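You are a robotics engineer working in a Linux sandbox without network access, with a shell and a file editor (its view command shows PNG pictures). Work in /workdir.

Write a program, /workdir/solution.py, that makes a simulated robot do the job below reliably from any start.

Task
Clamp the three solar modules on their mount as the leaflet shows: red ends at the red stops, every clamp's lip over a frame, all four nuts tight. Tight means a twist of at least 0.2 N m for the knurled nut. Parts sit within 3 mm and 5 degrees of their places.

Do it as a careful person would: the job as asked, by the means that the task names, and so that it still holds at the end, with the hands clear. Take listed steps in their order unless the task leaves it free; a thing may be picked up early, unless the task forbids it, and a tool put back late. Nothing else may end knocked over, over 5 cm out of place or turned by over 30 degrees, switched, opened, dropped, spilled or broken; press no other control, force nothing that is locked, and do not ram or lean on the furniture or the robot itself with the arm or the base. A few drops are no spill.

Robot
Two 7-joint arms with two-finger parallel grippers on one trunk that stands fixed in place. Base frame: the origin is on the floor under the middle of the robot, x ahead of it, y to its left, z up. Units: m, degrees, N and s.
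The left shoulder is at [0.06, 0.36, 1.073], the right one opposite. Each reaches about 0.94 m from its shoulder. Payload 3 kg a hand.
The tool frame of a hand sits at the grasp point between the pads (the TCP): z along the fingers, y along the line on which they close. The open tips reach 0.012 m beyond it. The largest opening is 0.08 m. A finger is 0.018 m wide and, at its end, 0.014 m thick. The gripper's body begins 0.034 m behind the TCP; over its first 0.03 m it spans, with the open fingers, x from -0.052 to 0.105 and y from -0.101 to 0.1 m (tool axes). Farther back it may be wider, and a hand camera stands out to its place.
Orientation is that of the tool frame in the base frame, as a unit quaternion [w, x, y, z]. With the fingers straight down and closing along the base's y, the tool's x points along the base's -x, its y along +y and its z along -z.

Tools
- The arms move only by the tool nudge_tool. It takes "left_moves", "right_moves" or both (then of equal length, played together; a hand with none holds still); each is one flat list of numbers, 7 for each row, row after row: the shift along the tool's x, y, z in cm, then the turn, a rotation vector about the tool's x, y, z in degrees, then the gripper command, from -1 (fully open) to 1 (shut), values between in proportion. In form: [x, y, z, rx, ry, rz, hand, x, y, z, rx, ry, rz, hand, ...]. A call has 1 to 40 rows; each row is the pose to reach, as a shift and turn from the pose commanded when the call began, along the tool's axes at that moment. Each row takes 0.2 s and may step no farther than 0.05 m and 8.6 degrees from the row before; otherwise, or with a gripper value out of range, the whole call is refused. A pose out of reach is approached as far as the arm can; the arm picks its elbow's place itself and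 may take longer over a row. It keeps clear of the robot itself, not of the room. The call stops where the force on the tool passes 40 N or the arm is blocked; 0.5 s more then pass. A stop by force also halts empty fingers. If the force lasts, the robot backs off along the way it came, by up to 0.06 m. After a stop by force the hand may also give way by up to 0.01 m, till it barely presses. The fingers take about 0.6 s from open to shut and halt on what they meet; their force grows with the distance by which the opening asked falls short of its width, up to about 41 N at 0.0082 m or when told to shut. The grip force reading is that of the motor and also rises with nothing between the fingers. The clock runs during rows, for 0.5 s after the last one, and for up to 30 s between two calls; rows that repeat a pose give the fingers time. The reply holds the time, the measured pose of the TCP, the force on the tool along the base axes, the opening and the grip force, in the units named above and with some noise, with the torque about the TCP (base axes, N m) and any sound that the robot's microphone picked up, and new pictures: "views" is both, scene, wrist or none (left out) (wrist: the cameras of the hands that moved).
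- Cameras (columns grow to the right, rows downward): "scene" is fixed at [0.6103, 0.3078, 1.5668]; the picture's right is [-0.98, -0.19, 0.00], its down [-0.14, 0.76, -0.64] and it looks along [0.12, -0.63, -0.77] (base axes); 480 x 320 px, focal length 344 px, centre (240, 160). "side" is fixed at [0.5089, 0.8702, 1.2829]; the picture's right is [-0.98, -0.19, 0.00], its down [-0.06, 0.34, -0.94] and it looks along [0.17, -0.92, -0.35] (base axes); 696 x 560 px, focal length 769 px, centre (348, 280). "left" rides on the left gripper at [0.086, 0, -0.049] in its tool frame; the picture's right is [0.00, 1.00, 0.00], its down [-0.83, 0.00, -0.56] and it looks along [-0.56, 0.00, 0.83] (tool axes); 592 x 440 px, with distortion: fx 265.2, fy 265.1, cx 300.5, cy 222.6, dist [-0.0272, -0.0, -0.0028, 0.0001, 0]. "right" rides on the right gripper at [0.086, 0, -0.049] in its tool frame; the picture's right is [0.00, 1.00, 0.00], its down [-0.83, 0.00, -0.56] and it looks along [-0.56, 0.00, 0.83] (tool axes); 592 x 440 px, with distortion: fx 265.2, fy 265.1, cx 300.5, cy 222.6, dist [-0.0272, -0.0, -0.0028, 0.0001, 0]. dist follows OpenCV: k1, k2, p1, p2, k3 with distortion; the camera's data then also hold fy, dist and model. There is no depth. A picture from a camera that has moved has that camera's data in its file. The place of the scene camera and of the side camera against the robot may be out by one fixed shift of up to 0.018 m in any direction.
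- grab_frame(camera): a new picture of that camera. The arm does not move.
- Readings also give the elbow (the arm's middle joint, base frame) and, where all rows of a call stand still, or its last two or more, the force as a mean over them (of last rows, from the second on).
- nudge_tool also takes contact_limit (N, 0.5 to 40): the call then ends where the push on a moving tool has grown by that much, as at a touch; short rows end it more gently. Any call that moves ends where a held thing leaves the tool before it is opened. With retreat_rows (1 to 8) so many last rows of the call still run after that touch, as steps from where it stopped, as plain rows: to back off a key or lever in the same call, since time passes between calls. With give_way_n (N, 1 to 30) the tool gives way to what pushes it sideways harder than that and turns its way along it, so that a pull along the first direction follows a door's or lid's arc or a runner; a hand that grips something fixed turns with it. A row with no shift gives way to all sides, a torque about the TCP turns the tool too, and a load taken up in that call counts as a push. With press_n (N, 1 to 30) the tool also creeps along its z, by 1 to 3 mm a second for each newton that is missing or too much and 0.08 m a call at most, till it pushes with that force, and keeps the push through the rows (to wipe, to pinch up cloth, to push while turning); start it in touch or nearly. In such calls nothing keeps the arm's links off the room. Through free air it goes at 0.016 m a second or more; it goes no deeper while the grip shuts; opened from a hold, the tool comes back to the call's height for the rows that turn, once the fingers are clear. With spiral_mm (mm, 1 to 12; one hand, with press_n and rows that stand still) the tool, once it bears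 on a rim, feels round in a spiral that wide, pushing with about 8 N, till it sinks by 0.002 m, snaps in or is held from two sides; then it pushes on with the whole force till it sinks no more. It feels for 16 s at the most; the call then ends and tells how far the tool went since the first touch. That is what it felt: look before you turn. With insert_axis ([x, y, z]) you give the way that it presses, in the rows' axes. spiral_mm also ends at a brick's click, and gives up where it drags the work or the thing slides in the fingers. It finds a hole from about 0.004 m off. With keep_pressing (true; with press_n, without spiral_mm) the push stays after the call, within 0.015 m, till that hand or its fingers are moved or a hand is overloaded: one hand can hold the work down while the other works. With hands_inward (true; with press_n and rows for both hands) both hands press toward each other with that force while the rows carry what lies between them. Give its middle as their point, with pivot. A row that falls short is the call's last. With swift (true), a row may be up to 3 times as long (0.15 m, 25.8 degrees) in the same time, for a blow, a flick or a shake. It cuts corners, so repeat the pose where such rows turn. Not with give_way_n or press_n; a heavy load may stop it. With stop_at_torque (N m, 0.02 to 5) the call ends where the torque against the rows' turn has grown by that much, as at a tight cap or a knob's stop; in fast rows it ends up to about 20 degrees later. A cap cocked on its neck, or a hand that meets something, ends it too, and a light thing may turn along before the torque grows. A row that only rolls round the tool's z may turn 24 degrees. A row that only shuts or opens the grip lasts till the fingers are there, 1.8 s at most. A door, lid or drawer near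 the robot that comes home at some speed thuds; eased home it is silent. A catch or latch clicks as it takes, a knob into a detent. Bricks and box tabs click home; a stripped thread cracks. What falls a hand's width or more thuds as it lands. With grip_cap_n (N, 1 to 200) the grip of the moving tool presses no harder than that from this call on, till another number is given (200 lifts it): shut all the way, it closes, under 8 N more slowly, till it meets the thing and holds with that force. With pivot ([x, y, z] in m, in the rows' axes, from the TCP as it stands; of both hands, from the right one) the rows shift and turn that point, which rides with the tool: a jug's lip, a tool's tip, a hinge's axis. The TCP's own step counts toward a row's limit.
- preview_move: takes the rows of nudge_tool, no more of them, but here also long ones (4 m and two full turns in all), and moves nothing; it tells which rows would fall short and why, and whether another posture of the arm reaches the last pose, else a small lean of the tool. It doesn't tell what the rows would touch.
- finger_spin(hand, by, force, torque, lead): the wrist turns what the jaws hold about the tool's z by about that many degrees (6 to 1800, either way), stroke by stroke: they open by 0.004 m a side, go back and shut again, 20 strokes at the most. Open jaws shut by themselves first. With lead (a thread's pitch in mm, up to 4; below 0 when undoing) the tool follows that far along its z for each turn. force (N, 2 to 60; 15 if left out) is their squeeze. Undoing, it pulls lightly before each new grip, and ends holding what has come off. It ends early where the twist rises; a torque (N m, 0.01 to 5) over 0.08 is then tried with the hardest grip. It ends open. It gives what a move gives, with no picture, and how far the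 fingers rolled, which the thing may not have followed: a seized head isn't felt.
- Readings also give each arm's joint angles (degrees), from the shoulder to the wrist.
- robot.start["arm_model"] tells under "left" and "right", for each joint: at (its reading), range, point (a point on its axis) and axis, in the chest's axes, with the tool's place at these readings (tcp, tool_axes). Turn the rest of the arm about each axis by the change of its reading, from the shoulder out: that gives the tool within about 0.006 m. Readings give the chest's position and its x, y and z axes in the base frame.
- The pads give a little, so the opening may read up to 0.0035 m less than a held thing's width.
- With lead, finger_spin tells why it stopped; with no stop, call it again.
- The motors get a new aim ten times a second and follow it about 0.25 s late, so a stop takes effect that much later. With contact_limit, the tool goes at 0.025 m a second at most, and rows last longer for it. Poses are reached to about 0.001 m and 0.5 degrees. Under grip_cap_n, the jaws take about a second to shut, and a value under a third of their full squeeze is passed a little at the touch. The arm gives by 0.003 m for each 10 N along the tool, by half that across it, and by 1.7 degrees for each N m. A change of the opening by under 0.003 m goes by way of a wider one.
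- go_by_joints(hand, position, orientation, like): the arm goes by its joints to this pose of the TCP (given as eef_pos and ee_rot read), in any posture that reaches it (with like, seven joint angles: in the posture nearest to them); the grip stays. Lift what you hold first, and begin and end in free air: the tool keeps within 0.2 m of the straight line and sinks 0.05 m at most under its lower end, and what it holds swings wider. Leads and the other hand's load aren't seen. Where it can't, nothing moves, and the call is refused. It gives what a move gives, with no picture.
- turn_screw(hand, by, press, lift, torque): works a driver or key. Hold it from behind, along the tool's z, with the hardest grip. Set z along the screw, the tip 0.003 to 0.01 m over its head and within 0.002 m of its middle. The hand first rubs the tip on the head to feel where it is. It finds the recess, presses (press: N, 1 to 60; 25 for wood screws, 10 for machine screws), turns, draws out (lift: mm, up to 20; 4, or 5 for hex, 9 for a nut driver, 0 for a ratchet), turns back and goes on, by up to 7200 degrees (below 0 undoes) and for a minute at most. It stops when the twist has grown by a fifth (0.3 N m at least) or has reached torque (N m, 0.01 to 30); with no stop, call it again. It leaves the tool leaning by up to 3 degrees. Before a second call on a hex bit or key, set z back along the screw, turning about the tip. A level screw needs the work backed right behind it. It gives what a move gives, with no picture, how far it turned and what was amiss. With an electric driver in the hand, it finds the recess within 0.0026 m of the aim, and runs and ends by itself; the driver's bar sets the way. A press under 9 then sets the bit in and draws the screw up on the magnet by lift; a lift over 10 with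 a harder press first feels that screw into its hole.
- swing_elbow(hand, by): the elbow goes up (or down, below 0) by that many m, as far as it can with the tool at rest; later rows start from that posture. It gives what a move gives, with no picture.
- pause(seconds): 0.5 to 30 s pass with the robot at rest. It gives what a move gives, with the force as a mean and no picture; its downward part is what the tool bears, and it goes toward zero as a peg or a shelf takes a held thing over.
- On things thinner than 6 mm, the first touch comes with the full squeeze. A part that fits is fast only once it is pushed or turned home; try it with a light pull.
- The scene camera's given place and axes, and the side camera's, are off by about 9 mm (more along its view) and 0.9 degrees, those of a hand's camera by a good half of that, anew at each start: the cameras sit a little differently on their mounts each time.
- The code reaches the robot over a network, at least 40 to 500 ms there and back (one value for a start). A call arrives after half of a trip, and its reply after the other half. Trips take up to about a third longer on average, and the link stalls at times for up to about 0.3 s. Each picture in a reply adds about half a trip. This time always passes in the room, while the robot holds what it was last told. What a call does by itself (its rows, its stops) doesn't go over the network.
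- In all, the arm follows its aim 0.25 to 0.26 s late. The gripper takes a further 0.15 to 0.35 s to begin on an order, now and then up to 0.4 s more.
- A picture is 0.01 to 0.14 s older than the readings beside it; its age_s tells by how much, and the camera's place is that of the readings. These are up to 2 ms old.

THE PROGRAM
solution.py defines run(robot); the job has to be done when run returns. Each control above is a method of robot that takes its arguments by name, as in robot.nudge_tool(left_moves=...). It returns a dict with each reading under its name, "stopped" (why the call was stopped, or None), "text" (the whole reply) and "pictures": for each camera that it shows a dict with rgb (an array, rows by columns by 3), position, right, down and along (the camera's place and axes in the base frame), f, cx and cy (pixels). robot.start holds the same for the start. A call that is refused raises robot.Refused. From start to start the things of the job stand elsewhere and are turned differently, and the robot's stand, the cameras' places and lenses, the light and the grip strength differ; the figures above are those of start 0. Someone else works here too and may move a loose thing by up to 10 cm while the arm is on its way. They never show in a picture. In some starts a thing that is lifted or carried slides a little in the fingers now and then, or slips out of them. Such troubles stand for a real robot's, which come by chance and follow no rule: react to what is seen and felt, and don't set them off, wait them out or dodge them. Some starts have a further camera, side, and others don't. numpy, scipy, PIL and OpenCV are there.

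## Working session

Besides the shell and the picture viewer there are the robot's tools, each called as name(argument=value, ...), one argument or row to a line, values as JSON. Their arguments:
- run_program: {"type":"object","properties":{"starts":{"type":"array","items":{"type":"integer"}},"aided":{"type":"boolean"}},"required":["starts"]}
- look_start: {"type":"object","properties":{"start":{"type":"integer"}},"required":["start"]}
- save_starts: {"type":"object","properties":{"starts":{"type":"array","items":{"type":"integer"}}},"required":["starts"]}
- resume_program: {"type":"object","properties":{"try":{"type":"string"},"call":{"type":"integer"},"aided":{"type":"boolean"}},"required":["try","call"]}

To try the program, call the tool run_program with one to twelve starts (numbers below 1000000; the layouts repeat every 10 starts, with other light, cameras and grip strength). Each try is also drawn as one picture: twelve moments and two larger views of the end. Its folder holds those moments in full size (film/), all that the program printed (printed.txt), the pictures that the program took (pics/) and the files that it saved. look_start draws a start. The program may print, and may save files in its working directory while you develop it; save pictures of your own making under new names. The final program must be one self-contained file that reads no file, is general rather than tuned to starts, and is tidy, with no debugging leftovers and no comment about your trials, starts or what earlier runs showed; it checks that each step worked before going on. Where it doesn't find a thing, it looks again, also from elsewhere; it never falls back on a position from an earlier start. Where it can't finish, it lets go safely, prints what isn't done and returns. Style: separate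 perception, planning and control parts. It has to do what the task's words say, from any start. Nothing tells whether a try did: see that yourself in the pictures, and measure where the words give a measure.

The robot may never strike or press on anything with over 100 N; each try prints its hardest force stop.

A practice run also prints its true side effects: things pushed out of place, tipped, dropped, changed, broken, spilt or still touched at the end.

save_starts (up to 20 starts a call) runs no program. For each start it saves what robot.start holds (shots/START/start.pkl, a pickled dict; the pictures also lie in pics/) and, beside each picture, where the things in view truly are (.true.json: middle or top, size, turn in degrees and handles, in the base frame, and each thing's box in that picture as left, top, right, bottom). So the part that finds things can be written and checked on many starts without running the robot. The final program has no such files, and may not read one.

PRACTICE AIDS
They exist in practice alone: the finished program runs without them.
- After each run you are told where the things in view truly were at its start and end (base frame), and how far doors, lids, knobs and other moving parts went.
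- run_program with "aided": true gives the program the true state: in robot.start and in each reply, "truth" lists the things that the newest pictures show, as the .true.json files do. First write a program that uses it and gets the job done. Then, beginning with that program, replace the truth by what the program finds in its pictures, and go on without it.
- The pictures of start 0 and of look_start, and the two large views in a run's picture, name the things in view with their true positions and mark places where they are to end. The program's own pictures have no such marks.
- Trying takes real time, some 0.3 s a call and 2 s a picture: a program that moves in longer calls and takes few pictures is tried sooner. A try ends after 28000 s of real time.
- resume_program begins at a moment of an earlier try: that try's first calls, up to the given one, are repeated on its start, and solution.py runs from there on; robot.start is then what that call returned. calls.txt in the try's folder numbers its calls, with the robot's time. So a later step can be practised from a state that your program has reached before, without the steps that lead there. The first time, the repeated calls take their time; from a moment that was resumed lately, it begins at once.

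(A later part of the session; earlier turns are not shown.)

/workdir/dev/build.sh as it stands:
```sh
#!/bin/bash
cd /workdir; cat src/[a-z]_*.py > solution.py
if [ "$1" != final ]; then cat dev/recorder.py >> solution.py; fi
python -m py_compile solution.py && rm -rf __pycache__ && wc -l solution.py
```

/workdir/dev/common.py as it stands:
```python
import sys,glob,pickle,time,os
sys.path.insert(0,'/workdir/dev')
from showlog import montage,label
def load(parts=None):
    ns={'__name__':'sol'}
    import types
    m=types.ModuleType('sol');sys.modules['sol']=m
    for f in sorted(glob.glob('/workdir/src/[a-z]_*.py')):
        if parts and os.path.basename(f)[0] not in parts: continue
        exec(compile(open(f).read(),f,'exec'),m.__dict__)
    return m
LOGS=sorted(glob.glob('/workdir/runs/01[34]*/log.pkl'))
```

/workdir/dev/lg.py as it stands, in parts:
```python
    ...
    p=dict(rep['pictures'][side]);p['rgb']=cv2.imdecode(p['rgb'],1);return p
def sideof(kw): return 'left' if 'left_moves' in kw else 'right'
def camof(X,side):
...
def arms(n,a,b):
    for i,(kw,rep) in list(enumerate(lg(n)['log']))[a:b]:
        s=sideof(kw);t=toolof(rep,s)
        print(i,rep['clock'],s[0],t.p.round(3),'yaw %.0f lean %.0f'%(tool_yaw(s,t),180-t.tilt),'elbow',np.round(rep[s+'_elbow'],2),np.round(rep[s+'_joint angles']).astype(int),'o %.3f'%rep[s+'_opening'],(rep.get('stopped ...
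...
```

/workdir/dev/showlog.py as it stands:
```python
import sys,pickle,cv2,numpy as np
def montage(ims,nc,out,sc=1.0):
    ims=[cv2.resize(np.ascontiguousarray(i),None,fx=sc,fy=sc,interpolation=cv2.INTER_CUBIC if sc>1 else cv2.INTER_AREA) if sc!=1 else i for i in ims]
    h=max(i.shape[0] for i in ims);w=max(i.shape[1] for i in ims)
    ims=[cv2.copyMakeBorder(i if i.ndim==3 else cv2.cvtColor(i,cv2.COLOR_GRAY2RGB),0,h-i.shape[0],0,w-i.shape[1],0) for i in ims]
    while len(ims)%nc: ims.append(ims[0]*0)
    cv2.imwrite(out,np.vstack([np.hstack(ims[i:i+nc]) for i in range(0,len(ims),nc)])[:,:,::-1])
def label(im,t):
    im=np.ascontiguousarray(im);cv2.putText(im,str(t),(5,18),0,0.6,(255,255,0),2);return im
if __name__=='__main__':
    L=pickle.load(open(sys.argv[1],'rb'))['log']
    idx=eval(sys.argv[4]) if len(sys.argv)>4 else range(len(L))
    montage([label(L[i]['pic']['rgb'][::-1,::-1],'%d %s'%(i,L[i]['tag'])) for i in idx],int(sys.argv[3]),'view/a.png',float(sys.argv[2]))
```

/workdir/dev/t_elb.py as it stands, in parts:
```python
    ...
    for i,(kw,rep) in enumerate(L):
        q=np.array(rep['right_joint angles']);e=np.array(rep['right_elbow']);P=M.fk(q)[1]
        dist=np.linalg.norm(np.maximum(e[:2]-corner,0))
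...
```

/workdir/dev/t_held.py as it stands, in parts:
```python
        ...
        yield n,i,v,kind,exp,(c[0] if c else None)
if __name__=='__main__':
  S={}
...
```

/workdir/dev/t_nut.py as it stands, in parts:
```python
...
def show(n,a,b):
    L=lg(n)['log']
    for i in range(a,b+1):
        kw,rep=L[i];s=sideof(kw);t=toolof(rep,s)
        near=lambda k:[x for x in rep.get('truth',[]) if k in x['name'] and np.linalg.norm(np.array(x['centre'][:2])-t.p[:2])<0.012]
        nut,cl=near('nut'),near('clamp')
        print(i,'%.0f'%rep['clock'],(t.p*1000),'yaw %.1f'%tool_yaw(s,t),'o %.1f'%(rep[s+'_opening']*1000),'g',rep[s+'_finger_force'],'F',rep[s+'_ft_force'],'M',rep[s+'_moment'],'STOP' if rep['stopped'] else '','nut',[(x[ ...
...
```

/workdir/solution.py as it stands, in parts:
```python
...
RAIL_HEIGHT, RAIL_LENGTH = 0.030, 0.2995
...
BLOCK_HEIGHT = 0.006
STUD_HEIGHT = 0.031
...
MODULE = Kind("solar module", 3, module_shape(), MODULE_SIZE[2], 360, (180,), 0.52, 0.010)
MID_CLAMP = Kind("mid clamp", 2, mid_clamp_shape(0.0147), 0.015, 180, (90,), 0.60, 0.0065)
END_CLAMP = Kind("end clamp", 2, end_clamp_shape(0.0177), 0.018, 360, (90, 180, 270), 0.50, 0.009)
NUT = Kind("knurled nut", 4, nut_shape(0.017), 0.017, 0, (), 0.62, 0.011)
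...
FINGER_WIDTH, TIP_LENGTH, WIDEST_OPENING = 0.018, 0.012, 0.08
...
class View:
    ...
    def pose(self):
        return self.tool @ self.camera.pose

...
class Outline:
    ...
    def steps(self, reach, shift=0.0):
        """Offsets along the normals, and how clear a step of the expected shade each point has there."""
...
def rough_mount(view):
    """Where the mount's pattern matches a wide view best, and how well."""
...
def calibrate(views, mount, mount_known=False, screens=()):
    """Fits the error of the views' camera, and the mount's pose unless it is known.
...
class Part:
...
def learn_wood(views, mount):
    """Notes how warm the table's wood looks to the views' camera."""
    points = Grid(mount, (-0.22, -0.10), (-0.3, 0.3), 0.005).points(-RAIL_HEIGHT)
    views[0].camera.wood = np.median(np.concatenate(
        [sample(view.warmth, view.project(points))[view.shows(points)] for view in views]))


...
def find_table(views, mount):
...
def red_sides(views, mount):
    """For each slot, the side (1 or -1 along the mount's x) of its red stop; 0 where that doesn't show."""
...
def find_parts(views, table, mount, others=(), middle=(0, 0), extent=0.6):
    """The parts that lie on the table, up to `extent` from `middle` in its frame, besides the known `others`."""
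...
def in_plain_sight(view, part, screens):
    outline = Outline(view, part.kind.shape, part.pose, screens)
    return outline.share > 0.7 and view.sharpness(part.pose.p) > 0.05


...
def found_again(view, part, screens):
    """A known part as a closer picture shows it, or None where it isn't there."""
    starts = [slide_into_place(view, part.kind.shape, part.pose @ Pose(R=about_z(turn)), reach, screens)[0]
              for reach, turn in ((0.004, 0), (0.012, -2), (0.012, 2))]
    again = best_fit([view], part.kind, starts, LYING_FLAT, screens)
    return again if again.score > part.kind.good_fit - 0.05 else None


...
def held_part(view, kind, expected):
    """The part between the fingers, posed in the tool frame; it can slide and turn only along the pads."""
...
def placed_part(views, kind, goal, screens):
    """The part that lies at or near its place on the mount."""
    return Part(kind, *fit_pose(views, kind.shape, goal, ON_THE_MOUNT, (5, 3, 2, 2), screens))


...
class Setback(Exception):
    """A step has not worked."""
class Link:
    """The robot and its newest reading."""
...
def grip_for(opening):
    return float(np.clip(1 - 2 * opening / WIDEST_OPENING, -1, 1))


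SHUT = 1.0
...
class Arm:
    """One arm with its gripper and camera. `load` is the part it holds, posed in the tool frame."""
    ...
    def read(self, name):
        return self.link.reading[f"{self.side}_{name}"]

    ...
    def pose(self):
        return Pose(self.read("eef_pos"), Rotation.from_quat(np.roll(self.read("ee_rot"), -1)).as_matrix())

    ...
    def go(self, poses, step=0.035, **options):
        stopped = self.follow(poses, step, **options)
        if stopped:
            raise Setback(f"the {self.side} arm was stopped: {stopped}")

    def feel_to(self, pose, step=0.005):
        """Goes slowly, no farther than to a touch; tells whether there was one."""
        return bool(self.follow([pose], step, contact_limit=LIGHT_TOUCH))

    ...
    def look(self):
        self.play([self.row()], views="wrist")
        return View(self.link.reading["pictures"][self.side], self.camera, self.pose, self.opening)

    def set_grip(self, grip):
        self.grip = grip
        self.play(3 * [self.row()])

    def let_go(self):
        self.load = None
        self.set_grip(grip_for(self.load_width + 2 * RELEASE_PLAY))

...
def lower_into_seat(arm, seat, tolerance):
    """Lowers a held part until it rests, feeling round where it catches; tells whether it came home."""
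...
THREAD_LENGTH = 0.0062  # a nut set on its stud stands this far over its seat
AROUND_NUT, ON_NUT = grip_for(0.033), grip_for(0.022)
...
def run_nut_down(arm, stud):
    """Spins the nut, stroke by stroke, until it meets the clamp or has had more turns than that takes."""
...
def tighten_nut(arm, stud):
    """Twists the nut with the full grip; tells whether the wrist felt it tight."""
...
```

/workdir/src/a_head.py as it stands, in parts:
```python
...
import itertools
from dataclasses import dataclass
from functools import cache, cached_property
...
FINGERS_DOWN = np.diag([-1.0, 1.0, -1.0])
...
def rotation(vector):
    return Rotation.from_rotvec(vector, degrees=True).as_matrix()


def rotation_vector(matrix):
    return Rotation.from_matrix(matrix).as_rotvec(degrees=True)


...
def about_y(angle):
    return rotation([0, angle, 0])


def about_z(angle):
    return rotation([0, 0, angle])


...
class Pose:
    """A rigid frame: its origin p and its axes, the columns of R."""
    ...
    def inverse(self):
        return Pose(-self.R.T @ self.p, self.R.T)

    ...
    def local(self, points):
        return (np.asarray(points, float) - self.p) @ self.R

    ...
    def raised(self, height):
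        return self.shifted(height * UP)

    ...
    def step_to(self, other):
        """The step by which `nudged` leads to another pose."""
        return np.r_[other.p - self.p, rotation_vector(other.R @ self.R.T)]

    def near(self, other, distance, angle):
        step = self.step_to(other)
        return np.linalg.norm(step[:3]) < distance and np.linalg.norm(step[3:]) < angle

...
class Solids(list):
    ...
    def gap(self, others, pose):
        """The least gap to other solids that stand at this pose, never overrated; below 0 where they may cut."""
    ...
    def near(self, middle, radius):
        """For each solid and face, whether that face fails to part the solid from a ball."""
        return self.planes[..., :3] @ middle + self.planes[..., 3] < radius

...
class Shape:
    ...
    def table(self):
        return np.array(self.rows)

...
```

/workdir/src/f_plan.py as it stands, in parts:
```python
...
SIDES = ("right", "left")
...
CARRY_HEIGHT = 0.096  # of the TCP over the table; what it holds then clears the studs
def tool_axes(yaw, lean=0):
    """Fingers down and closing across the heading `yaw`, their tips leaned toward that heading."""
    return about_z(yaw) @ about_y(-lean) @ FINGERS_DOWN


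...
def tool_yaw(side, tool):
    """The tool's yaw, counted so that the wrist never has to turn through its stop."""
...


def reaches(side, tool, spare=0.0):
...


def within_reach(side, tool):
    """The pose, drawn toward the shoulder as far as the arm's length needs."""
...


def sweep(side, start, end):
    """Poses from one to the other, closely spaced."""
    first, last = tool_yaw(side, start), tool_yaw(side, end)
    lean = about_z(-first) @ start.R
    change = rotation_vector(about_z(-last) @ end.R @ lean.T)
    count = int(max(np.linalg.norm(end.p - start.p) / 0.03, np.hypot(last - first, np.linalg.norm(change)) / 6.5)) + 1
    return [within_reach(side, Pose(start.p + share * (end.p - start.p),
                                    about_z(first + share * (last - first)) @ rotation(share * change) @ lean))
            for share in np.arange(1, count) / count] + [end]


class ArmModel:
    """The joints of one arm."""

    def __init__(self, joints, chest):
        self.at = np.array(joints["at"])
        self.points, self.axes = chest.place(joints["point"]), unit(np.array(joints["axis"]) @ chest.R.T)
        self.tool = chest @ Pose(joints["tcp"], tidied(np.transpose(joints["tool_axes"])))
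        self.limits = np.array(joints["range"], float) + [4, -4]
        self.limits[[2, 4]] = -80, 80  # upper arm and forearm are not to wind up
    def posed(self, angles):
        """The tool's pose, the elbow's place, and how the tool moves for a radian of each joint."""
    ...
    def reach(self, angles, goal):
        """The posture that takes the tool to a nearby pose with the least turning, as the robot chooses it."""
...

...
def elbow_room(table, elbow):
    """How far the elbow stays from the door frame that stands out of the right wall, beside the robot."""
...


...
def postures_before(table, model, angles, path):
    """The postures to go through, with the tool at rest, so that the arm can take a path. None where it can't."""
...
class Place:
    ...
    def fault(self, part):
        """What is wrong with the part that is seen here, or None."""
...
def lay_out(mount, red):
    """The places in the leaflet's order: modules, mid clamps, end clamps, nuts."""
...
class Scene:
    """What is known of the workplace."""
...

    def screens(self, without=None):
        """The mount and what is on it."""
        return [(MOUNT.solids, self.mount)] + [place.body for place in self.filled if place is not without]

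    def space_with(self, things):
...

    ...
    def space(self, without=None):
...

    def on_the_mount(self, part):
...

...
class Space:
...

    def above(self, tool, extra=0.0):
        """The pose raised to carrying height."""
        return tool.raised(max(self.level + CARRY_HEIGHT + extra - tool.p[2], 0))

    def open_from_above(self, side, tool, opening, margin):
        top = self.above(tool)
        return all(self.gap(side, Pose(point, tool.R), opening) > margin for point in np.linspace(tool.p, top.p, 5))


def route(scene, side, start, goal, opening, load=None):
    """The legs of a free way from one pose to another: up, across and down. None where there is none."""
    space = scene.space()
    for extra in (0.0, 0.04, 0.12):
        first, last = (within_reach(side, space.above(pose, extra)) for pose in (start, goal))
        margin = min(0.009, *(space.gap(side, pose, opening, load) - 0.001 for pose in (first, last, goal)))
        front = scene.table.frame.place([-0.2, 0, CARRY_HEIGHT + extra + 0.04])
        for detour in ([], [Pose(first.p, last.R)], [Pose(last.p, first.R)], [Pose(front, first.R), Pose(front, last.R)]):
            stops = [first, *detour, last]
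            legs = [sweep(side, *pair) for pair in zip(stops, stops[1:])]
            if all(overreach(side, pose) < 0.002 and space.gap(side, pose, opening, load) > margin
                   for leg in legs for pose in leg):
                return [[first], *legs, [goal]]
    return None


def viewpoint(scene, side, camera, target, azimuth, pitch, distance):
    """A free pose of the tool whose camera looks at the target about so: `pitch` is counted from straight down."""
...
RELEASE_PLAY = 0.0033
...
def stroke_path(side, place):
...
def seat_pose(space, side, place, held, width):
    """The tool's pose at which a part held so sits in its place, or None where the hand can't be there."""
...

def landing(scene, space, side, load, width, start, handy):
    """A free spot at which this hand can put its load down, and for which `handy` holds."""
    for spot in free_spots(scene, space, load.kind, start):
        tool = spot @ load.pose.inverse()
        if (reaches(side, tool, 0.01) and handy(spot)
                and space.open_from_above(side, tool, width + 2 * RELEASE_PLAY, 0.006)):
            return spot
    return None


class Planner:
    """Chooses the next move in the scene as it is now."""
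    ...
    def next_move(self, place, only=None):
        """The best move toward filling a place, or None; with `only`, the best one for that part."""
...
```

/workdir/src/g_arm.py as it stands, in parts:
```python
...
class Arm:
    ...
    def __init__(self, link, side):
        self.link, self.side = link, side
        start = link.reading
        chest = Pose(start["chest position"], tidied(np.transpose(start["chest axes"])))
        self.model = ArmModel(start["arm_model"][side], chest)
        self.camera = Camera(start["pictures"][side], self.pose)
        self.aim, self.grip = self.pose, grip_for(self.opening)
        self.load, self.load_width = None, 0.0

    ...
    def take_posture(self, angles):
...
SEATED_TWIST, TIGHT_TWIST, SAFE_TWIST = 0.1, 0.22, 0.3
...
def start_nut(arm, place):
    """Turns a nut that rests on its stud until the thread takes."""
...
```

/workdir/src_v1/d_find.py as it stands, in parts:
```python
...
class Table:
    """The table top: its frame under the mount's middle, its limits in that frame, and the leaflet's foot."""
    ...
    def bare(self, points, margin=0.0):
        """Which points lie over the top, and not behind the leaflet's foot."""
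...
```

```bash
cd /workdir; cat > src/h_job.py <<'E'


PARKED = {"left": Pose([0.42, 0.33, 1.10], FINGERS_DOWN), "right": Pose([0.45, -0.42, 1.05], FINGERS_DOWN)}
OVERVIEWS = [Pose([0.60, -0.27, 1.02], FINGERS_DOWN), Pose([0.62, -0.10, 1.04], tool_axes(10)),
             Pose([0.55, -0.33, 1.08], tool_axes(0, 12))]

# Looks: the target's x and y in the mount's frame, then azimuth, pitch and distance of the camera.
MOUNT_LOOKS = {"right": [(0, 0, 65, 34, 0.21), (0, 0, 0, 26, 0.19), (0, 0, -65, 34, 0.21)],
               "left": [(-0.03, 0.07, -40, 44, 0.25), (-0.03, 0.11, -90, 40, 0.25), (-0.03, 0.1, -5, 40, 0.25)]}
RIGHT_LOOKS = [(-0.13, -0.25, -10, 20, 0.26), (0.02, -0.26, -10, 28, 0.26)]
LEFT_LOOKS = [(-0.13, 0, 0, 15, 0.24), (-0.13, 0.23, 15, 22, 0.26), (0.02, 0.24, 25, 42, 0.27), (0, 0, 0, 55, 0.22)]
SURVEY = RIGHT_LOOKS + MOUNT_LOOKS["right"] + LEFT_LOOKS
SWINGS = (0, 18, -18, 36, -36)  # added to the azimuths, to see the same things from elsewhere

# How far short of its seat a part is felt further in, and how far short it may be let go.
SEAT_TOLERANCES = {MODULE: (0.0016, 0.0045), MID_CLAMP: (0.0045, 0.007), END_CLAMP: (0.0045, 0.007), NUT: (0.004, 0.0055)}
MOST_SETBACKS, MOST_MOVES = 8, 14  # for any one place


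class Job:
    def __init__(self, robot):
        link = Link(robot)
        self.arms = {side: Arm(link, side) for side in SIDES}
        self.arm = self.arms["right"]
        self.scene = None
        self.swings = itertools.cycle(SWINGS)

    # ---- moving about

    def travel(self, goal, opening=None, then=()):
        """Goes to a pose by a free way, in a posture that also suits the poses that follow `then`."""
        arm = self.arm
        legs = route(self.scene, arm.side, arm.aim, goal, max(arm.opening, opening or 0), arm.load)
        if legs is None:
            raise Setback(f"the {arm.side} hand found no free way")
        path = [arm.aim]
        for leg in legs:
            if not leg[-1].near(path[-1], 0.002, 1):
                path += leg + leg[-1:]
        postures = postures_before(self.scene.table, arm.model, arm.joints, closely(arm.side, [*path, *then]))
        if postures is None:
            raise Setback(f"the {arm.side} elbow found no free way")
        for angles in postures:
            arm.take_posture(angles)
        if opening:
            arm.grip = grip_for(opening)
        arm.go(path[1:-1] or [goal])

    def hover(self, pose, opening=None, then=()):
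        self.travel(self.scene.above(pose), opening, [pose, *then])

    def rise(self):
        self.arm.rise(self.scene.above(self.arm.aim).p[2] - self.arm.aim.p[2])

    def park(self):
        self.travel(PARKED[self.arm.side], WIDEST_OPENING)

    def use(self, side):
        """Makes this arm the working one, with the other out of the way."""
        if side != self.arm.side:
            self.park()
            self.arm = self.arms[side]
        if self.arm.camera.wood is None:
            views = self.tour(MOUNT_LOOKS[side])
            if calibrate(views, self.scene.mount, True, self.scene.screens()[1:])[1] < 0.4:
                raise Setback(f"the {side} camera doesn't show the mount clearly")
            learn_wood(views, self.scene.mount)

    # ---- looking

    def tour(self, looks, swing=0):
        views = []
        for x, y, azimuth, pitch, distance in looks:
            target = self.scene.mount.place([x, y, -RAIL_HEIGHT * (abs(y) > 0.15 or abs(x) > 0.1)])
            tool = viewpoint(self.scene, self.arm.side, self.arm.camera, target, azimuth + swing, pitch, distance)
            if tool:
                self.travel(tool, WIDEST_OPENING)
                views.append(self.arm.look())
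        if not views:
            raise Setback("the hand found no place to look from")
        return views

    def get_to_know_the_workplace(self):
        left, arm = self.arms["left"], self.arm
        left.go(sweep("left", left.aim, PARKED["left"]))
        for overview in OVERVIEWS:
            arm.go(sweep("right", arm.aim, overview))
            first = arm.look()
            mount, score = rough_mount(first)
            if score < 0.4:
                continue
            learn_wood([first], mount)
            self.scene = Scene(mount, find_table([first], mount))
            views = [first] + self.tour(SURVEY, next(self.swings))
            mount, share = calibrate(views, mount)
            red = red_sides(views, mount)
            if share > 0.5 and all(red):
                learn_wood(views, mount)
                self.scene = Scene(mount, find_table(views, mount))
                self.scene.places = lay_out(mount, red)
                self.scene.loose = find_parts(views, self.scene.table, mount)
                return
        raise Setback("the mount was not found")

    def search(self):
        """Looks over the whole table again, from elsewhere than the last time."""
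        self.use("right")
        scene, views = self.scene, self.tour(SURVEY, next(self.swings))
        misplaced = [part for part in scene.loose if scene.on_the_mount(part)]
        scene.loose = misplaced + find_parts(views, scene.table, scene.mount, scene.filled + misplaced)

    def look_around(self, point, target=None):
        """Brings the loose parts near a point up to date from where the hand is."""
        scene, arm = self.scene, self.arm
        view = arm.look()
        held = [Part(arm.load.kind, arm.pose @ arm.load.pose)] if arm.load else []
        screens = scene.screens() + [part.body for part in held]
        for part in list(scene.loose):
            if part is target or in_plain_sight(view, part, screens):
                again = found_again(view, part, screens)
                if again is None:
                    scene.loose.remove(part)
                elif part is target:
                    part.pose = again.pose
        scene.loose += find_parts([view], scene.table, scene.mount, scene.loose + scene.filled + held,
                                  scene.table.frame.local(point), 0.15)

    def faults(self, places, views):
        """The places that these views don't show in order, each with the part that is seen there."""
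        seen = {place: placed_part(views, place.kind, place.pose, self.scene.screens(without=place)) for place in places}
        return {place: part for place, part in seen.items() if place.fault(part)}

    def inspect(self, places):
        """Looks at the mount from three sides; a part that isn't in its place has to be fitted anew."""
        for place, part in self.faults(places, self.tour(MOUNT_LOOKS[self.arm.side])).items():
            place.filled, place.tight = place.kind is NUT and part is not None, False
            if part and not place.filled:
                self.scene.loose.append(part)
            raise Setback(f"{place.name} {place.fault(part)}")

    def check(self, place):
        """Looks at the work just done; after the last part of a kind, or in doubt, at all of that kind."""
        alike = [other for other in self.scene.places if other.kind is place.kind]
        if all(other.done for other in alike) or self.faults([place], [self.arm.look()]):
            self.inspect([other for other in alike if other.done])

    # ---- handling the parts

    def planner(self):
        return Planner(self.scene, {side: arm.yaw for side, arm in self.arms.items()})

    def close_in(self, move, place):
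        """Hovers over a part and looks; gives the move as it is best then, or None where the part has gone."""
        for _ in range(3):
            self.use(move.side)
            self.hover(move.tool, move.opening)
            self.look_around(move.part.pose.p, move.part)
            move = self.planner().next_move(place, only=move.part) if move.part in self.scene.loose else None
            if move is None:
                return None
            if move.side == self.arm.side and self.arm.aim.near(self.scene.above(move.tool), 0.025, 20):
                break
        self.use(move.side)
        self.hover(move.tool, move.opening)
        return move

    def pick(self, move):
        arm, tool, kind = self.arm, move.tool, move.part.kind
        arm.feel_to(tool)
        if arm.pose.p[2] - tool.p[2] > kind.grip_depth - 0.0035:
            raise Setback(f"the fingers met something on their way to the {kind.name}")
        arm.set_grip(SHUT)
        self.scene.loose.remove(move.part)
        arm.load_width = arm.opening
        if abs(arm.opening - move.grasp.width) > 0.005:
            raise Setback(f"the fingers did not close on the {kind.name}")
        miss = arm.pose.inverse() @ tool
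        arm.load = Part(kind, Pose(miss.p * [1, 0, 1], about_y(rotation_vector(miss.R)[1])) @ move.grasp.held)
        self.rise()

    def check_hold(self):
        self.arm.load = held_part(self.arm.look(), self.arm.load)

    def set_down(self, spot):
        arm, scene, kind = self.arm, self.scene, self.arm.load.kind
        tool = spot @ arm.load.pose.inverse()
        self.hover(tool)
        self.look_around(spot.p)
        if scene.space().solids.gap(kind.shape.solids, spot) < 0.005:
            raise Setback(f"the spot for the {kind.name} is no longer free")
        arm.feel_to(tool.raised(0.008))
        arm.feel_to(tool.raised(-0.008), step=0.002)
        scene.loose.append(Part(kind, spot))
        arm.let_go()
        self.rise()

    def seat(self, place):
        """The tool's pose at which the part, as it is held now, sits in its place."""
        arm = self.arm
        seat = seat_pose(self.scene.space_with(self.scene.filled), arm.side, place, arm.load.pose, arm.load_width)
        if seat is None:
            raise Setback(f"the hand can't bring the {place.kind.name} to its place as it is held")
        return seat

    def fit(self, place):
        """Brings the held part into its place, and looks on the way whether it has slid in the fingers."""
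        arm, kind = self.arm, place.kind
        first_touch = STUD_HEIGHT + kind.height - self.scene.mount.local(place.pose.p)[2]
        first_touch = BLOCK_HEIGHT if kind is MODULE else first_touch
        self.hover(self.seat(place))
        for height in (0.012, 0.006):
            self.check_hold()
            arm.feel_to(self.seat(place).raised(first_touch + height))
        if not lower_into_seat(arm, self.seat(place).raised(THREAD_LENGTH * (kind is NUT)), *SEAT_TOLERANCES[kind]):
            raise Setback(f"{place.name} did not go home")
        if kind is NUT:
            start_nut(arm, place)
        arm.let_go()
        place.filled = True
        self.rise()

    def screw_down(self, place):
        paths = {side: stroke_path(side, place) for side in SIDES}
        side = next((side for side in SIDES if all(reaches(side, pose) for pose in paths[side])), None)
        if side is None:
            raise Setback(f"{place.name} is out of reach")
        self.use(side)
        arm, start = self.arm, paths[side][0]
        self.hover(start, AROUND_NUT + 0.006, paths[side])
        if arm.feel_to(start):
            raise Setback(f"the fingers met something on their way to {place.name}")
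        run_nut_down(arm, place)
        place.tight = tighten_nut(arm, place)
        arm.set_grip(grip_for(AROUND_NUT))
        self.rise()
        if not place.tight:
            self.inspect([place])
            raise Setback(f"{place.name} did not get tight")

    def free_the_hand(self):
        """Puts down what the hand holds and lifts it clear."""
        arm, scene = self.arm, self.scene
        if arm.load:
            self.rise()
            spot = landing(scene, scene.space(), arm.side, arm.load, arm.load_width, arm.pose @ arm.load.pose)
            if spot is None:
                raise Setback(f"there is no room for the {arm.load.kind.name}")
            self.set_down(spot)
        elif arm.grip > grip_for(arm.opening + 0.001):
            arm.set_grip(grip_for(arm.opening + 2 * RELEASE_PLAY))
        self.rise()

    # ---- the whole job

    def step_toward(self, place):
        if place.filled:
            self.screw_down(place)
        else:
            move = self.planner().next_move(place)
            if move is None:
                raise Setback(f"no {place.kind.name} was found within reach")
            move = self.close_in(move, place)
            if move is None:
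                return
            self.pick(move)
            self.set_down(move.spot) if move.spot else self.fit(place)
        if place.done:
            self.check(place)

    def do(self):
        self.get_to_know_the_workplace()
        setbacks, moves, upset = Counter(), Counter(), False
        while not all(place.done for place in self.scene.places):
            place = next(place for place in self.scene.places if not place.done)
            moves[place] += 1
            if setbacks[place] > MOST_SETBACKS or moves[place] > MOST_MOVES + setbacks[place]:
                raise Setback(f"gave up on {place.name}")
            try:
                if upset:
                    self.free_the_hand()
                    self.search()
                    upset = False
                self.step_toward(place)
            except Setback as setback:
                print(f"Setback: {setback}.")
                setbacks[place] += 1
                upset = True

    def what_is_not_done(self):
        """Looks over the finished mount; of unfinished work it names the open steps."""
        places = self.scene.places if self.scene else []
        if not places:
            return ["nothing is mounted"]
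        if not all(place.done for place in places):
            return [f"{place.name} is not {'tight' if place.filled else 'in place'}" for place in places if not place.done]
        faults = self.faults(places, self.tour(MOUNT_LOOKS[self.arm.side]))
        return [f"{place.name} {place.fault(part)}" for place, part in faults.items()]

    def withdraw(self):
        """Leaves the hands empty and clear; a part for which there is no better way is set down where it is."""
        arm = self.arm
        try:
            self.free_the_hand()
        except Setback:
            if arm.load:
                arm.feel_to(arm.aim.raised(self.scene.level - arm.aim.p[2]))
                arm.let_go()
            self.rise()
        self.park()


def run(robot):
    job = Job(robot)
    try:
        job.do()
    except Setback as setback:
        print(f"Stopping: {setback}.")
    try:
        open_points = job.what_is_not_done()
        print("Not done: " + "; ".join(open_points) + "." if open_points else "Done: all parts sit, all nuts are tight.")
        if job.scene:
            job.withdraw()
    except Setback as setback:
        print(f"Stopped while withdrawing: {setback}.")
E
python - <<'E'
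def sub(f, old, new, count=1):
    s=open(f).read()
    assert old in s, (f, old)
    open(f,'w').write(s.replace(old,new,count))
F='/workdir/src/f_plan.py'
sub('/workdir/src/a_head.py','from dataclasses','from collections import Counter\nfrom dataclasses')
sub(F,'''class ArmModel:''','''def closely(side, poses):
    """The way through these poses, closely spaced."""
    return [pose for pair in zip(poses, poses[1:]) for pose in sweep(side, *pair)]


class ArmModel:''')
sub(F,'''    def above(self, tool, extra=0.0):
        """The pose raised to carrying height."""
        return tool.raised(max(self.level + CARRY_HEIGHT + extra - tool.p[2], 0))

    def open_from_above(self, side, tool, opening, margin):
        top = self.above(tool)
''','''    def open_from_above(self, side, tool, opening, margin):
        top = at_least(tool, self.level + CARRY_HEIGHT)
''')
sub(F,'''    def screens(self, without=None):''','''    def above(self, tool, extra=0.0):
        """The pose raised to carrying height."""
        return at_least(tool, self.level + CARRY_HEIGHT + extra)

    def screens(self, without=None):''')
sub(F,'''def sweep(side''','''def at_least(pose, height):
    return pose.raised(max(height - pose.p[2], 0))


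def sweep(side''')
sub(F,'within_reach(side, space.above(pose, extra))','within_reach(side, scene.above(pose, extra))')
sub(F,'''    for extra in (0.0, 0.04, 0.12):''','''    droops = load is not None and np.linalg.norm(load.middle) > 0.045
    for extra in (0.04, 0.12) if droops else (0.0, 0.04, 0.12):''')
sub(F,'def landing(scene, space, side, load, width, start, handy):','def landing(scene, space, side, load, width, start, handy=lambda spot: True):')
E
cat > dev/recorder.py <<'E'


# ---------------- development only ----------------
import pickle as _pk, time as _tm, traceback as _tb
_LOG, _TR = [], open('trace.txt', 'w')
_STATE = dict(link=None, truth={}, notes=[])
def _t(*a):
    print('%4d %6.1f' % (len(_LOG), _STATE['link'].reading['clock'] if _STATE['link'] else 0), *a, file=_TR, flush=True)
def _r(v, n=1): return np.round(np.asarray(v, float), n).tolist()
def _pose(P): return '%s yaw %.1f tilt %.1f' % (_r(P.p, 4), P.yaw, P.tilt)
class _Rec:
    def __init__(s, robot): s.r = robot; s.start = robot.start; s.Refused = robot.Refused; _LOG.append(({}, s.pack(robot.start)))
    def pack(s, rep):
        rep = dict(rep); rep.pop('text', None)
        rep['pictures'] = {k: dict(v, rgb=cv2.imencode('.png', np.asarray(v['rgb'], np.uint8))[1]) for k, v in (rep.get('pictures') or {}).items()}
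        return rep
    def __getattr__(s, name):
        def call(**kw):
            rep = getattr(s.r, name)(**kw); _LOG.append((kw, s.pack(rep)))
            side = kw.get('hand') or ('left' if 'left_moves' in kw else 'right')
            odd = [k for k in rep if 'reach' in k or 'sound' in k or 'heard' in k]
            if (rep['stopped'] and 'torque' not in rep['stopped']) or odd or 'press_n' in kw or name != 'nudge_tool':
                _t('   ' + name, {k: _r(v, 0) if k == 'like' else v for k, v in kw.items() if 'moves' not in k and k not in ('position', 'orientation', 'insert_axis')}, rep[side + '_eef_pos'], 'F', rep[side + '_ft_force'], 'o', rep[side + '_opening'], (rep['stopped'] or '')[:90], [(k, rep[k]) for k in odd])
            return rep
        return call
def _wrap(owner, name, show):
    f = owner[name] if isinstance(owner, dict) else getattr(owner, name)
    def g(*a, **k):
        t0 = _tm.process_time(); out = f(*a, **k)
        try:
            s = show(out, *a, **k)
            if s: _t(name, s, '(%.1fs)' % (_tm.process_time() - t0) if _tm.process_time() - t0 > 2 else '')
        except Exception as e: _t(name, 'trace error', repr(e))
        return out
    owner.__setitem__(name, g) if isinstance(owner, dict) else setattr(owner, name, g)
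def _move(m): return m and '%s %s %s -> tool yaw %.0f lean %.0f skew %d off %.0f open %.0f cost %.0f %s' % (m.side, m.part.kind.name, _pose(m.part.pose), tool_yaw(m.side, m.tool), 180 - m.tool.tilt, m.grasp.skew, m.grasp.tool.p[0] * 1000, m.opening * 1000, m.cost, 'RELAY ' + _pose(m.spot) if m.spot else '')
def _err(a, b): s = a.step_to(b); return '%s mm %s deg' % (_r(s[:3] * 1000), _r(s[3:]))
_G = globals(); _EV = []
_wrap(_G, 'calibrate', lambda o, views, *a, **k: '%s share %.2f error %s' % (_pose(o[0]), o[1], _r(views[0].camera.error * ([1000] * 3 + [1] * 3), 2)))
_wrap(_G, 'rough_mount', lambda o, *a: '%s %.2f' % (_pose(o[0]), o[1]))
_wrap(_G, 'find_table', lambda o, *a: '%s leaflet %s' % (_r([o.near, o.right, o.left], 3), _pose(o.leaflet)))
_wrap(_G, 'find_parts', lambda o, *a, **k: o and '; '.join('%s %s %.0f/%.0f %.2f' % (p.kind.name[:3], _r(p.pose.p, 3), p.pose.yaw, p.pose.tilt, p.score) for p in o))
_wrap(_G, 'found_again', lambda o, v, part, *a: None if o and o.pose.near(part.pose, 0.002, 360) else '%s %s -> %s' % (part.kind.name, _pose(part.pose), o and _pose(o.pose)))
def _held(o, view, load):
    _EV.append(('held', len(_LOG) - 1, load.kind.name, load.pose.p, load.pose.R, view.camera.error))
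    return None if o is load else 'SLID %s %.2f %s' % (load.kind.name, o.score, _err(load.pose, o.pose))
_wrap(_G, 'held_part', _held)
def _placed(o, views, kind, goal, *a):
    _EV.append(('placed', len(_LOG) - 1, kind.name, goal.p, goal.R, views[0].camera.error))
    return '%s %s' % (kind.name, o and '%.2f %s' % (o.score, _err(goal, o.pose)))
_wrap(_G, 'placed_part', _placed)
_wrap(Planner, 'next_move', lambda o, s, place, only=None: '%s%s: %s' % (place.name, ' (again)' if only else '', _move(o)))
_wrap(_G, 'lower_into_seat', lambda o, arm, seat, *a, **k: '%s off %s' % (o, _r((arm.pose.p - seat.p) * 1000)))
def _stroke(o, arm, place, grip, turn, step, twist):
    _STATE['notes'].append('%s%s' % ({0.1: 'r', SAFE_TWIST: 's'}.get(twist, 't'), '!' if o else ''))
    if twist > 0.1 or o: return '%.2f %s yaw %.0f Mz %s grip %s' % (twist, o, arm.yaw, arm.read('moment')[2], arm.read('finger_force'))
_wrap(_G, 'stroke', _stroke)
def _tight(o, arm, place):
    n = ''.join(_STATE['notes']); _STATE['notes'] = []
    _STATE.setdefault('tw', []).append('%d%s' % (n.count('r'), n.lstrip('r')))
    return '%s %s' % (o, n)
_wrap(_G, 'tighten_nut', _tight)
_wrap(Job, 'pick', lambda o, job, move: 'width %.4f force %s held %s' % (job.arm.load_width, job.arm.read('finger_force'), _r((job.arm.load.pose.p - move.grasp.held.p) * 1000)))
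_init = Link.__init__
def _linit(s, robot): _init(s, robot); _STATE['link'] = s
Link.__init__ = _linit
_print = print
def print(*a, **k):
    if 'file' not in k: _t('PRINT', *a)
    _print(*a, **k)
_jinit = Job.__init__
def _ji(s, robot): _jinit(s, robot); _STATE['job'] = s
Job.__init__ = _ji
_run = run
def run(robot):
    try: _run(_Rec(robot))
    except Exception: print(_tb.format_exc()[-900:])
    finally:
        sc = _STATE['job'].scene
        _pk.dump(dict(log=_LOG, events=_EV, errors={s: a.camera.error for s, a in _STATE['job'].arms.items()},
                      world=sc and (sc.mount.p, sc.mount.R, sc.table.near, sc.table.right, sc.table.left, sc.table.leaflet.p, sc.table.leaflet.R)), open('log.pkl', 'wb'))
        print('strokes', *_STATE.get('tw', []))
E
sed -i "s/def sideof(kw): return 'left' if 'left_moves' in kw else 'right'/def sideof(kw): return kw.get('hand') or ('left' if 'left_moves' in kw else 'right')/" dev/lg.py
dev/build.sh; python -m pyflakes solution.py 2>/dev/null | head; grep -n "apart(\|space.above\|space().above" src/*.py
```

```text
2070 solution.py
```

```bash
cd /workdir; cat > dev/mock.py <<'E'
"""kinematic stand-in for the robot with true perception: tests planning and job logic"""
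from common import *
S=load(); globals().update({k:v for k,v in vars(S).items() if not k.startswith('__')})
W=pickle.load(open('/workdir/dev/worlds.pkl','rb'));KN={k.name:k for k in (MODULE,MID_CLAMP,END_CLAMP,NUT)}
if not os.path.exists('/workdir/dev/start.pkl'):
    st=pickle.load(open('/workdir/runs/015_start100/log.pkl','rb'))['log'][0][1];st.pop('truth',0)
    for p in st['pictures'].values(): p['rgb']=np.zeros((440,592,3),np.uint8)
    pickle.dump(st,open('/workdir/dev/start.pkl','wb'))
START=pickle.load(open('/workdir/dev/start.pkl','rb'))
class Fake:
    class Refused(Exception): pass
    def __init__(s,mount,table,parts,rng,trouble):
        s.start=START;s.mount,s.table,s.parts,s.rng,s.trouble=mount,table,parts,rng,trouble
        s.M={k:ArmModel(START['arm_model'][k],Pose(START['chest position'])) for k in SIDES}
        s.q={k:np.array(START[k+'_joint angles']) for k in SIDES}
        s.P={k:Pose(START[k+'_eef_pos'],Rotation.from_quat(np.roll(START[k+'_ee_rot'],-1)).as_matrix()) for k in SIDES}
        s.o={k:0.08 for k in SIDES};s.held={k:None for k in SIDES};s.room=9;s.lim=99;s.miss=0;s.posts=0;s.clock=0;s.n=0;s.strokes=0;s.picks=0;s.lefts=0
    def reply(s,stopped=None):
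        r=dict(stopped=stopped,pictures=START['pictures'],clock=s.clock);s.n+=1
        for k in SIDES:
            r.update({k+'_eef_pos':s.P[k].p,k+'_ee_rot':np.roll(Rotation.from_matrix(s.P[k].R).as_quat(),1),k+'_opening':s.o[k],k+'_joint angles':s.q[k]})
        return r
    def go_by_joints(s,hand,position,orientation,like):
        s.q[hand]=np.array(like);s.posts+=1;s.clock+=1.4;return s.reply()
    def nudge_tool(s,views=None,contact_limit=None,stop_at_torque=None,press_n=None,spiral_mm=None,insert_axis=None,**kw):
        (k,rows),=kw.items();k=k[:-6];rows=np.array(rows).reshape(-1,7);assert len(rows)<=40,len(rows)
        P0=s.P[k];prev=np.zeros(7);s.clock+=0.7+0.2*len(rows)
        for r in rows:
            d=r-prev;prev=r;roll=np.abs(d[:5]).max()<1e-9
            turn=np.linalg.norm(rotation_vector(rotation(r[3:6])@rotation(r[3:6]-d[3:6]).T))
            assert np.linalg.norm(d[:3])<=5 and turn<=(24.001 if roll else 8.6),d
            P=P0@Pose(r[:3]/100,rotation(r[3:6]));h=s.held[k];want=(1-r[6])*0.04
            if h and contact_limit and (P@h[1]).p[2]-h[0].kind.height<s.table.frame.p[2]-0.001: return s.reply('force changed')
            if np.abs(d[:6]).max()>0:
                s.q[k]=s.M[k].reach(s.q[k],P);T,e,_=s.M[k].posed(s.q[k]);s.room=min(s.room,elbow_room(s.table,e));s.miss=max(s.miss,np.linalg.norm(T.p-P.p))
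                R=np.array(START['arm_model'][k]['range']);s.lim=min(s.lim,(s.q[k]-R[:,0]).min(),(R[:,1]-s.q[k]).min())
            s.P[k]=P
            if h:
                h[0].pose=P@h[1]
                if want>h[2]:
                    s.held[k]=None;s.o[k]=want;p=h[0].pose.p
                    if abs(p[2]-h[0].kind.height-s.table.frame.p[2])<0.009: h[0].pose=Pose([*p[:2],s.table.frame.p[2]+h[0].kind.height],about_z(h[0].pose.yaw))
            elif r[6]==1 and not stop_at_torque and s.o[k]>0:
                mv=s.move;s.picks+=1;s.lefts+=k=='left'
                c=[p for p in s.parts if p.pose.near(mv.part.pose,0.002,360)]
                if c and s.rng.random()<s.trouble: s.shift(c[0]);c=[]
                s.o[k]=mv.grasp.width if c else 0
                if c: s.held[k]=(c[0],mv.grasp.held,s.o[k])
            else: s.o[k]=want
        if stop_at_torque and len(rows)>20:
            s.strokes+=1
            if stop_at_torque>0.1 or s.strokes%3==0: return s.reply('the torque grew')
        return s.reply()
    def free(s,part,pose,gap=0.004):
        sc=Scene(s.mount,s.table);sp=sc.space_with([p for p in s.parts if p is not part])
        return s.table.bare(pose.place(part.kind.shape.solids.corners),0.012).all() and sp.solids.gap(part.kind.shape.solids,pose)>gap
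    def shift(s,part):
        for _ in range(100):
            a=s.rng.uniform(0,7);P=Pose(part.pose.p+s.rng.uniform(0.05,0.1)*np.array([np.cos(a),np.sin(a),0]),part.pose.R@about_z(s.rng.uniform(-40,40)))
            if s.free(part,P,0.008): part.pose=P;return
def stub(F):
    cp=lambda p:Part(p.kind,p.pose)
    S.rough_mount=lambda v:(F.mount,1);S.calibrate=lambda v,m,*a:(F.mount,1);S.find_table=lambda v,m:F.table
    S.learn_wood=lambda v,m:setattr(v[0].camera,'wood',1);red=list(F.rng.choice([-1,1],3));S.red_sides=lambda v,m:red
    S.find_parts=lambda v,t,m,others=(),*a:[cp(p) for p in F.parts if p.pose.p[2]<0.765 and not any(p.pose.near(o.pose,0.012,360) for o in others)]
    S.in_plain_sight=lambda *a:False
    S.found_again=lambda v,part,sc:next((cp(p) for p in F.parts if p.pose.near(part.pose,0.012,360)),None)
    S.held_part=lambda v,l:l
    S.placed_part=lambda v,k,g,sc:Part(k,g)
    if not hasattr(S,'_pick'): S._pick=S.Job.pick
    def pick(job,move): F.move=move;F.costs.append(round(move.cost)*(-1 if move.spot else 1));return S._pick(job,move)
    S.Job.pick=pick;F.costs=[];F.said=[];S.print=lambda *a:F.said.append(a[0])
def world(seed,shuffle,trouble):
    ws=[w for f,w in W.items() if f[-10:-8].startswith('t')];w=ws[seed%len(ws)];rng=np.random.default_rng(seed)
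    M=Pose(w[0],w[1]);F=Fake(M,Table(M.raised(-0.03),w[2],w[3],w[4],Pose(w[5],w[6])),[Part(KN[n],Pose(p,R)) for n,p,R in w[7]],rng,trouble)
    for p in F.parts:
        if rng.random()<shuffle: F.shift(p)
    return F
if __name__=='__main__':
    for seed in range(int(sys.argv[1]),int(sys.argv[2])):
        F=world(seed,float(sys.argv[3]),float(sys.argv[4]));stub(F);t0=time.time();S.run(F)
        print(seed,'t%.0f cpu%.0f calls %d room %.3f lim %.0f miss %.1f posts %d left %d'%(F.clock,time.time()-t0,F.n,F.room,F.lim,F.miss*1000,F.posts,F.lefts),[c for c in F.costs if abs(c)>9 or c<0],*[x[:60] for x in dict.fromkeys(F.said) if 'did not close' not in x and 'Done' not in x],flush=True)
E
cd dev; export OMP_NUM_THREADS=1 OPENBLAS_NUM_THREADS=1; (timeout 560 python mock.py 0 5 0 0 > m_a.txt 2>&1 &) ; timeout 560 python mock.py 5 10 0 0; sleep 5; cat m_a.txt
```

```text
5 t684 cpu30 calls 300 room 0.177 lim 15 miss 0.0 posts 5 left 1 [-35, -8]
6 t719 cpu42 calls 312 room 0.177 lim 15 miss 0.0 posts 4 left 1 [-40, -19, -21]
7 t682 cpu48 calls 305 room 0.187 lim 21 miss 0.0 posts 5 left 0 [-18, -18, -9]
8 t599 cpu23 calls 269 room 0.177 lim 20 miss 0.0 posts 7 left 0 []
9 t654 cpu63 calls 292 room 0.187 lim 16 miss 0.0 posts 6 left 0 [-35, -60]
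0 t650 cpu34 calls 290 room 0.176 lim 26 miss 0.0 posts 4 left 0 [-6, -27]
1 t691 cpu33 calls 299 room 0.176 lim 13 miss 0.0 posts 4 left 1 [-61, -16]
2 t702 cpu49 calls 310 room 0.175 lim 11 miss 0.0 posts 12 left 1 [-22, -29]
3 t617 cpu47 calls 277 room 0.177 lim 26 miss 0.0 posts 4 left 0 [10, -21]
4 t663 cpu42 calls 293 room 0.176 lim 20 miss 0.0 posts 6 left 0 [-22, -17]
```

```bash
cd /workdir; dev/build.sh; cd dev; export OMP_NUM_THREADS=1 OPENBLAS_NUM_THREADS=1; nohup nice -n 19 python mock.py 10 70 0.5 0.1 > m_b.txt 2>&1 &
```

```text
2070 solution.py
```

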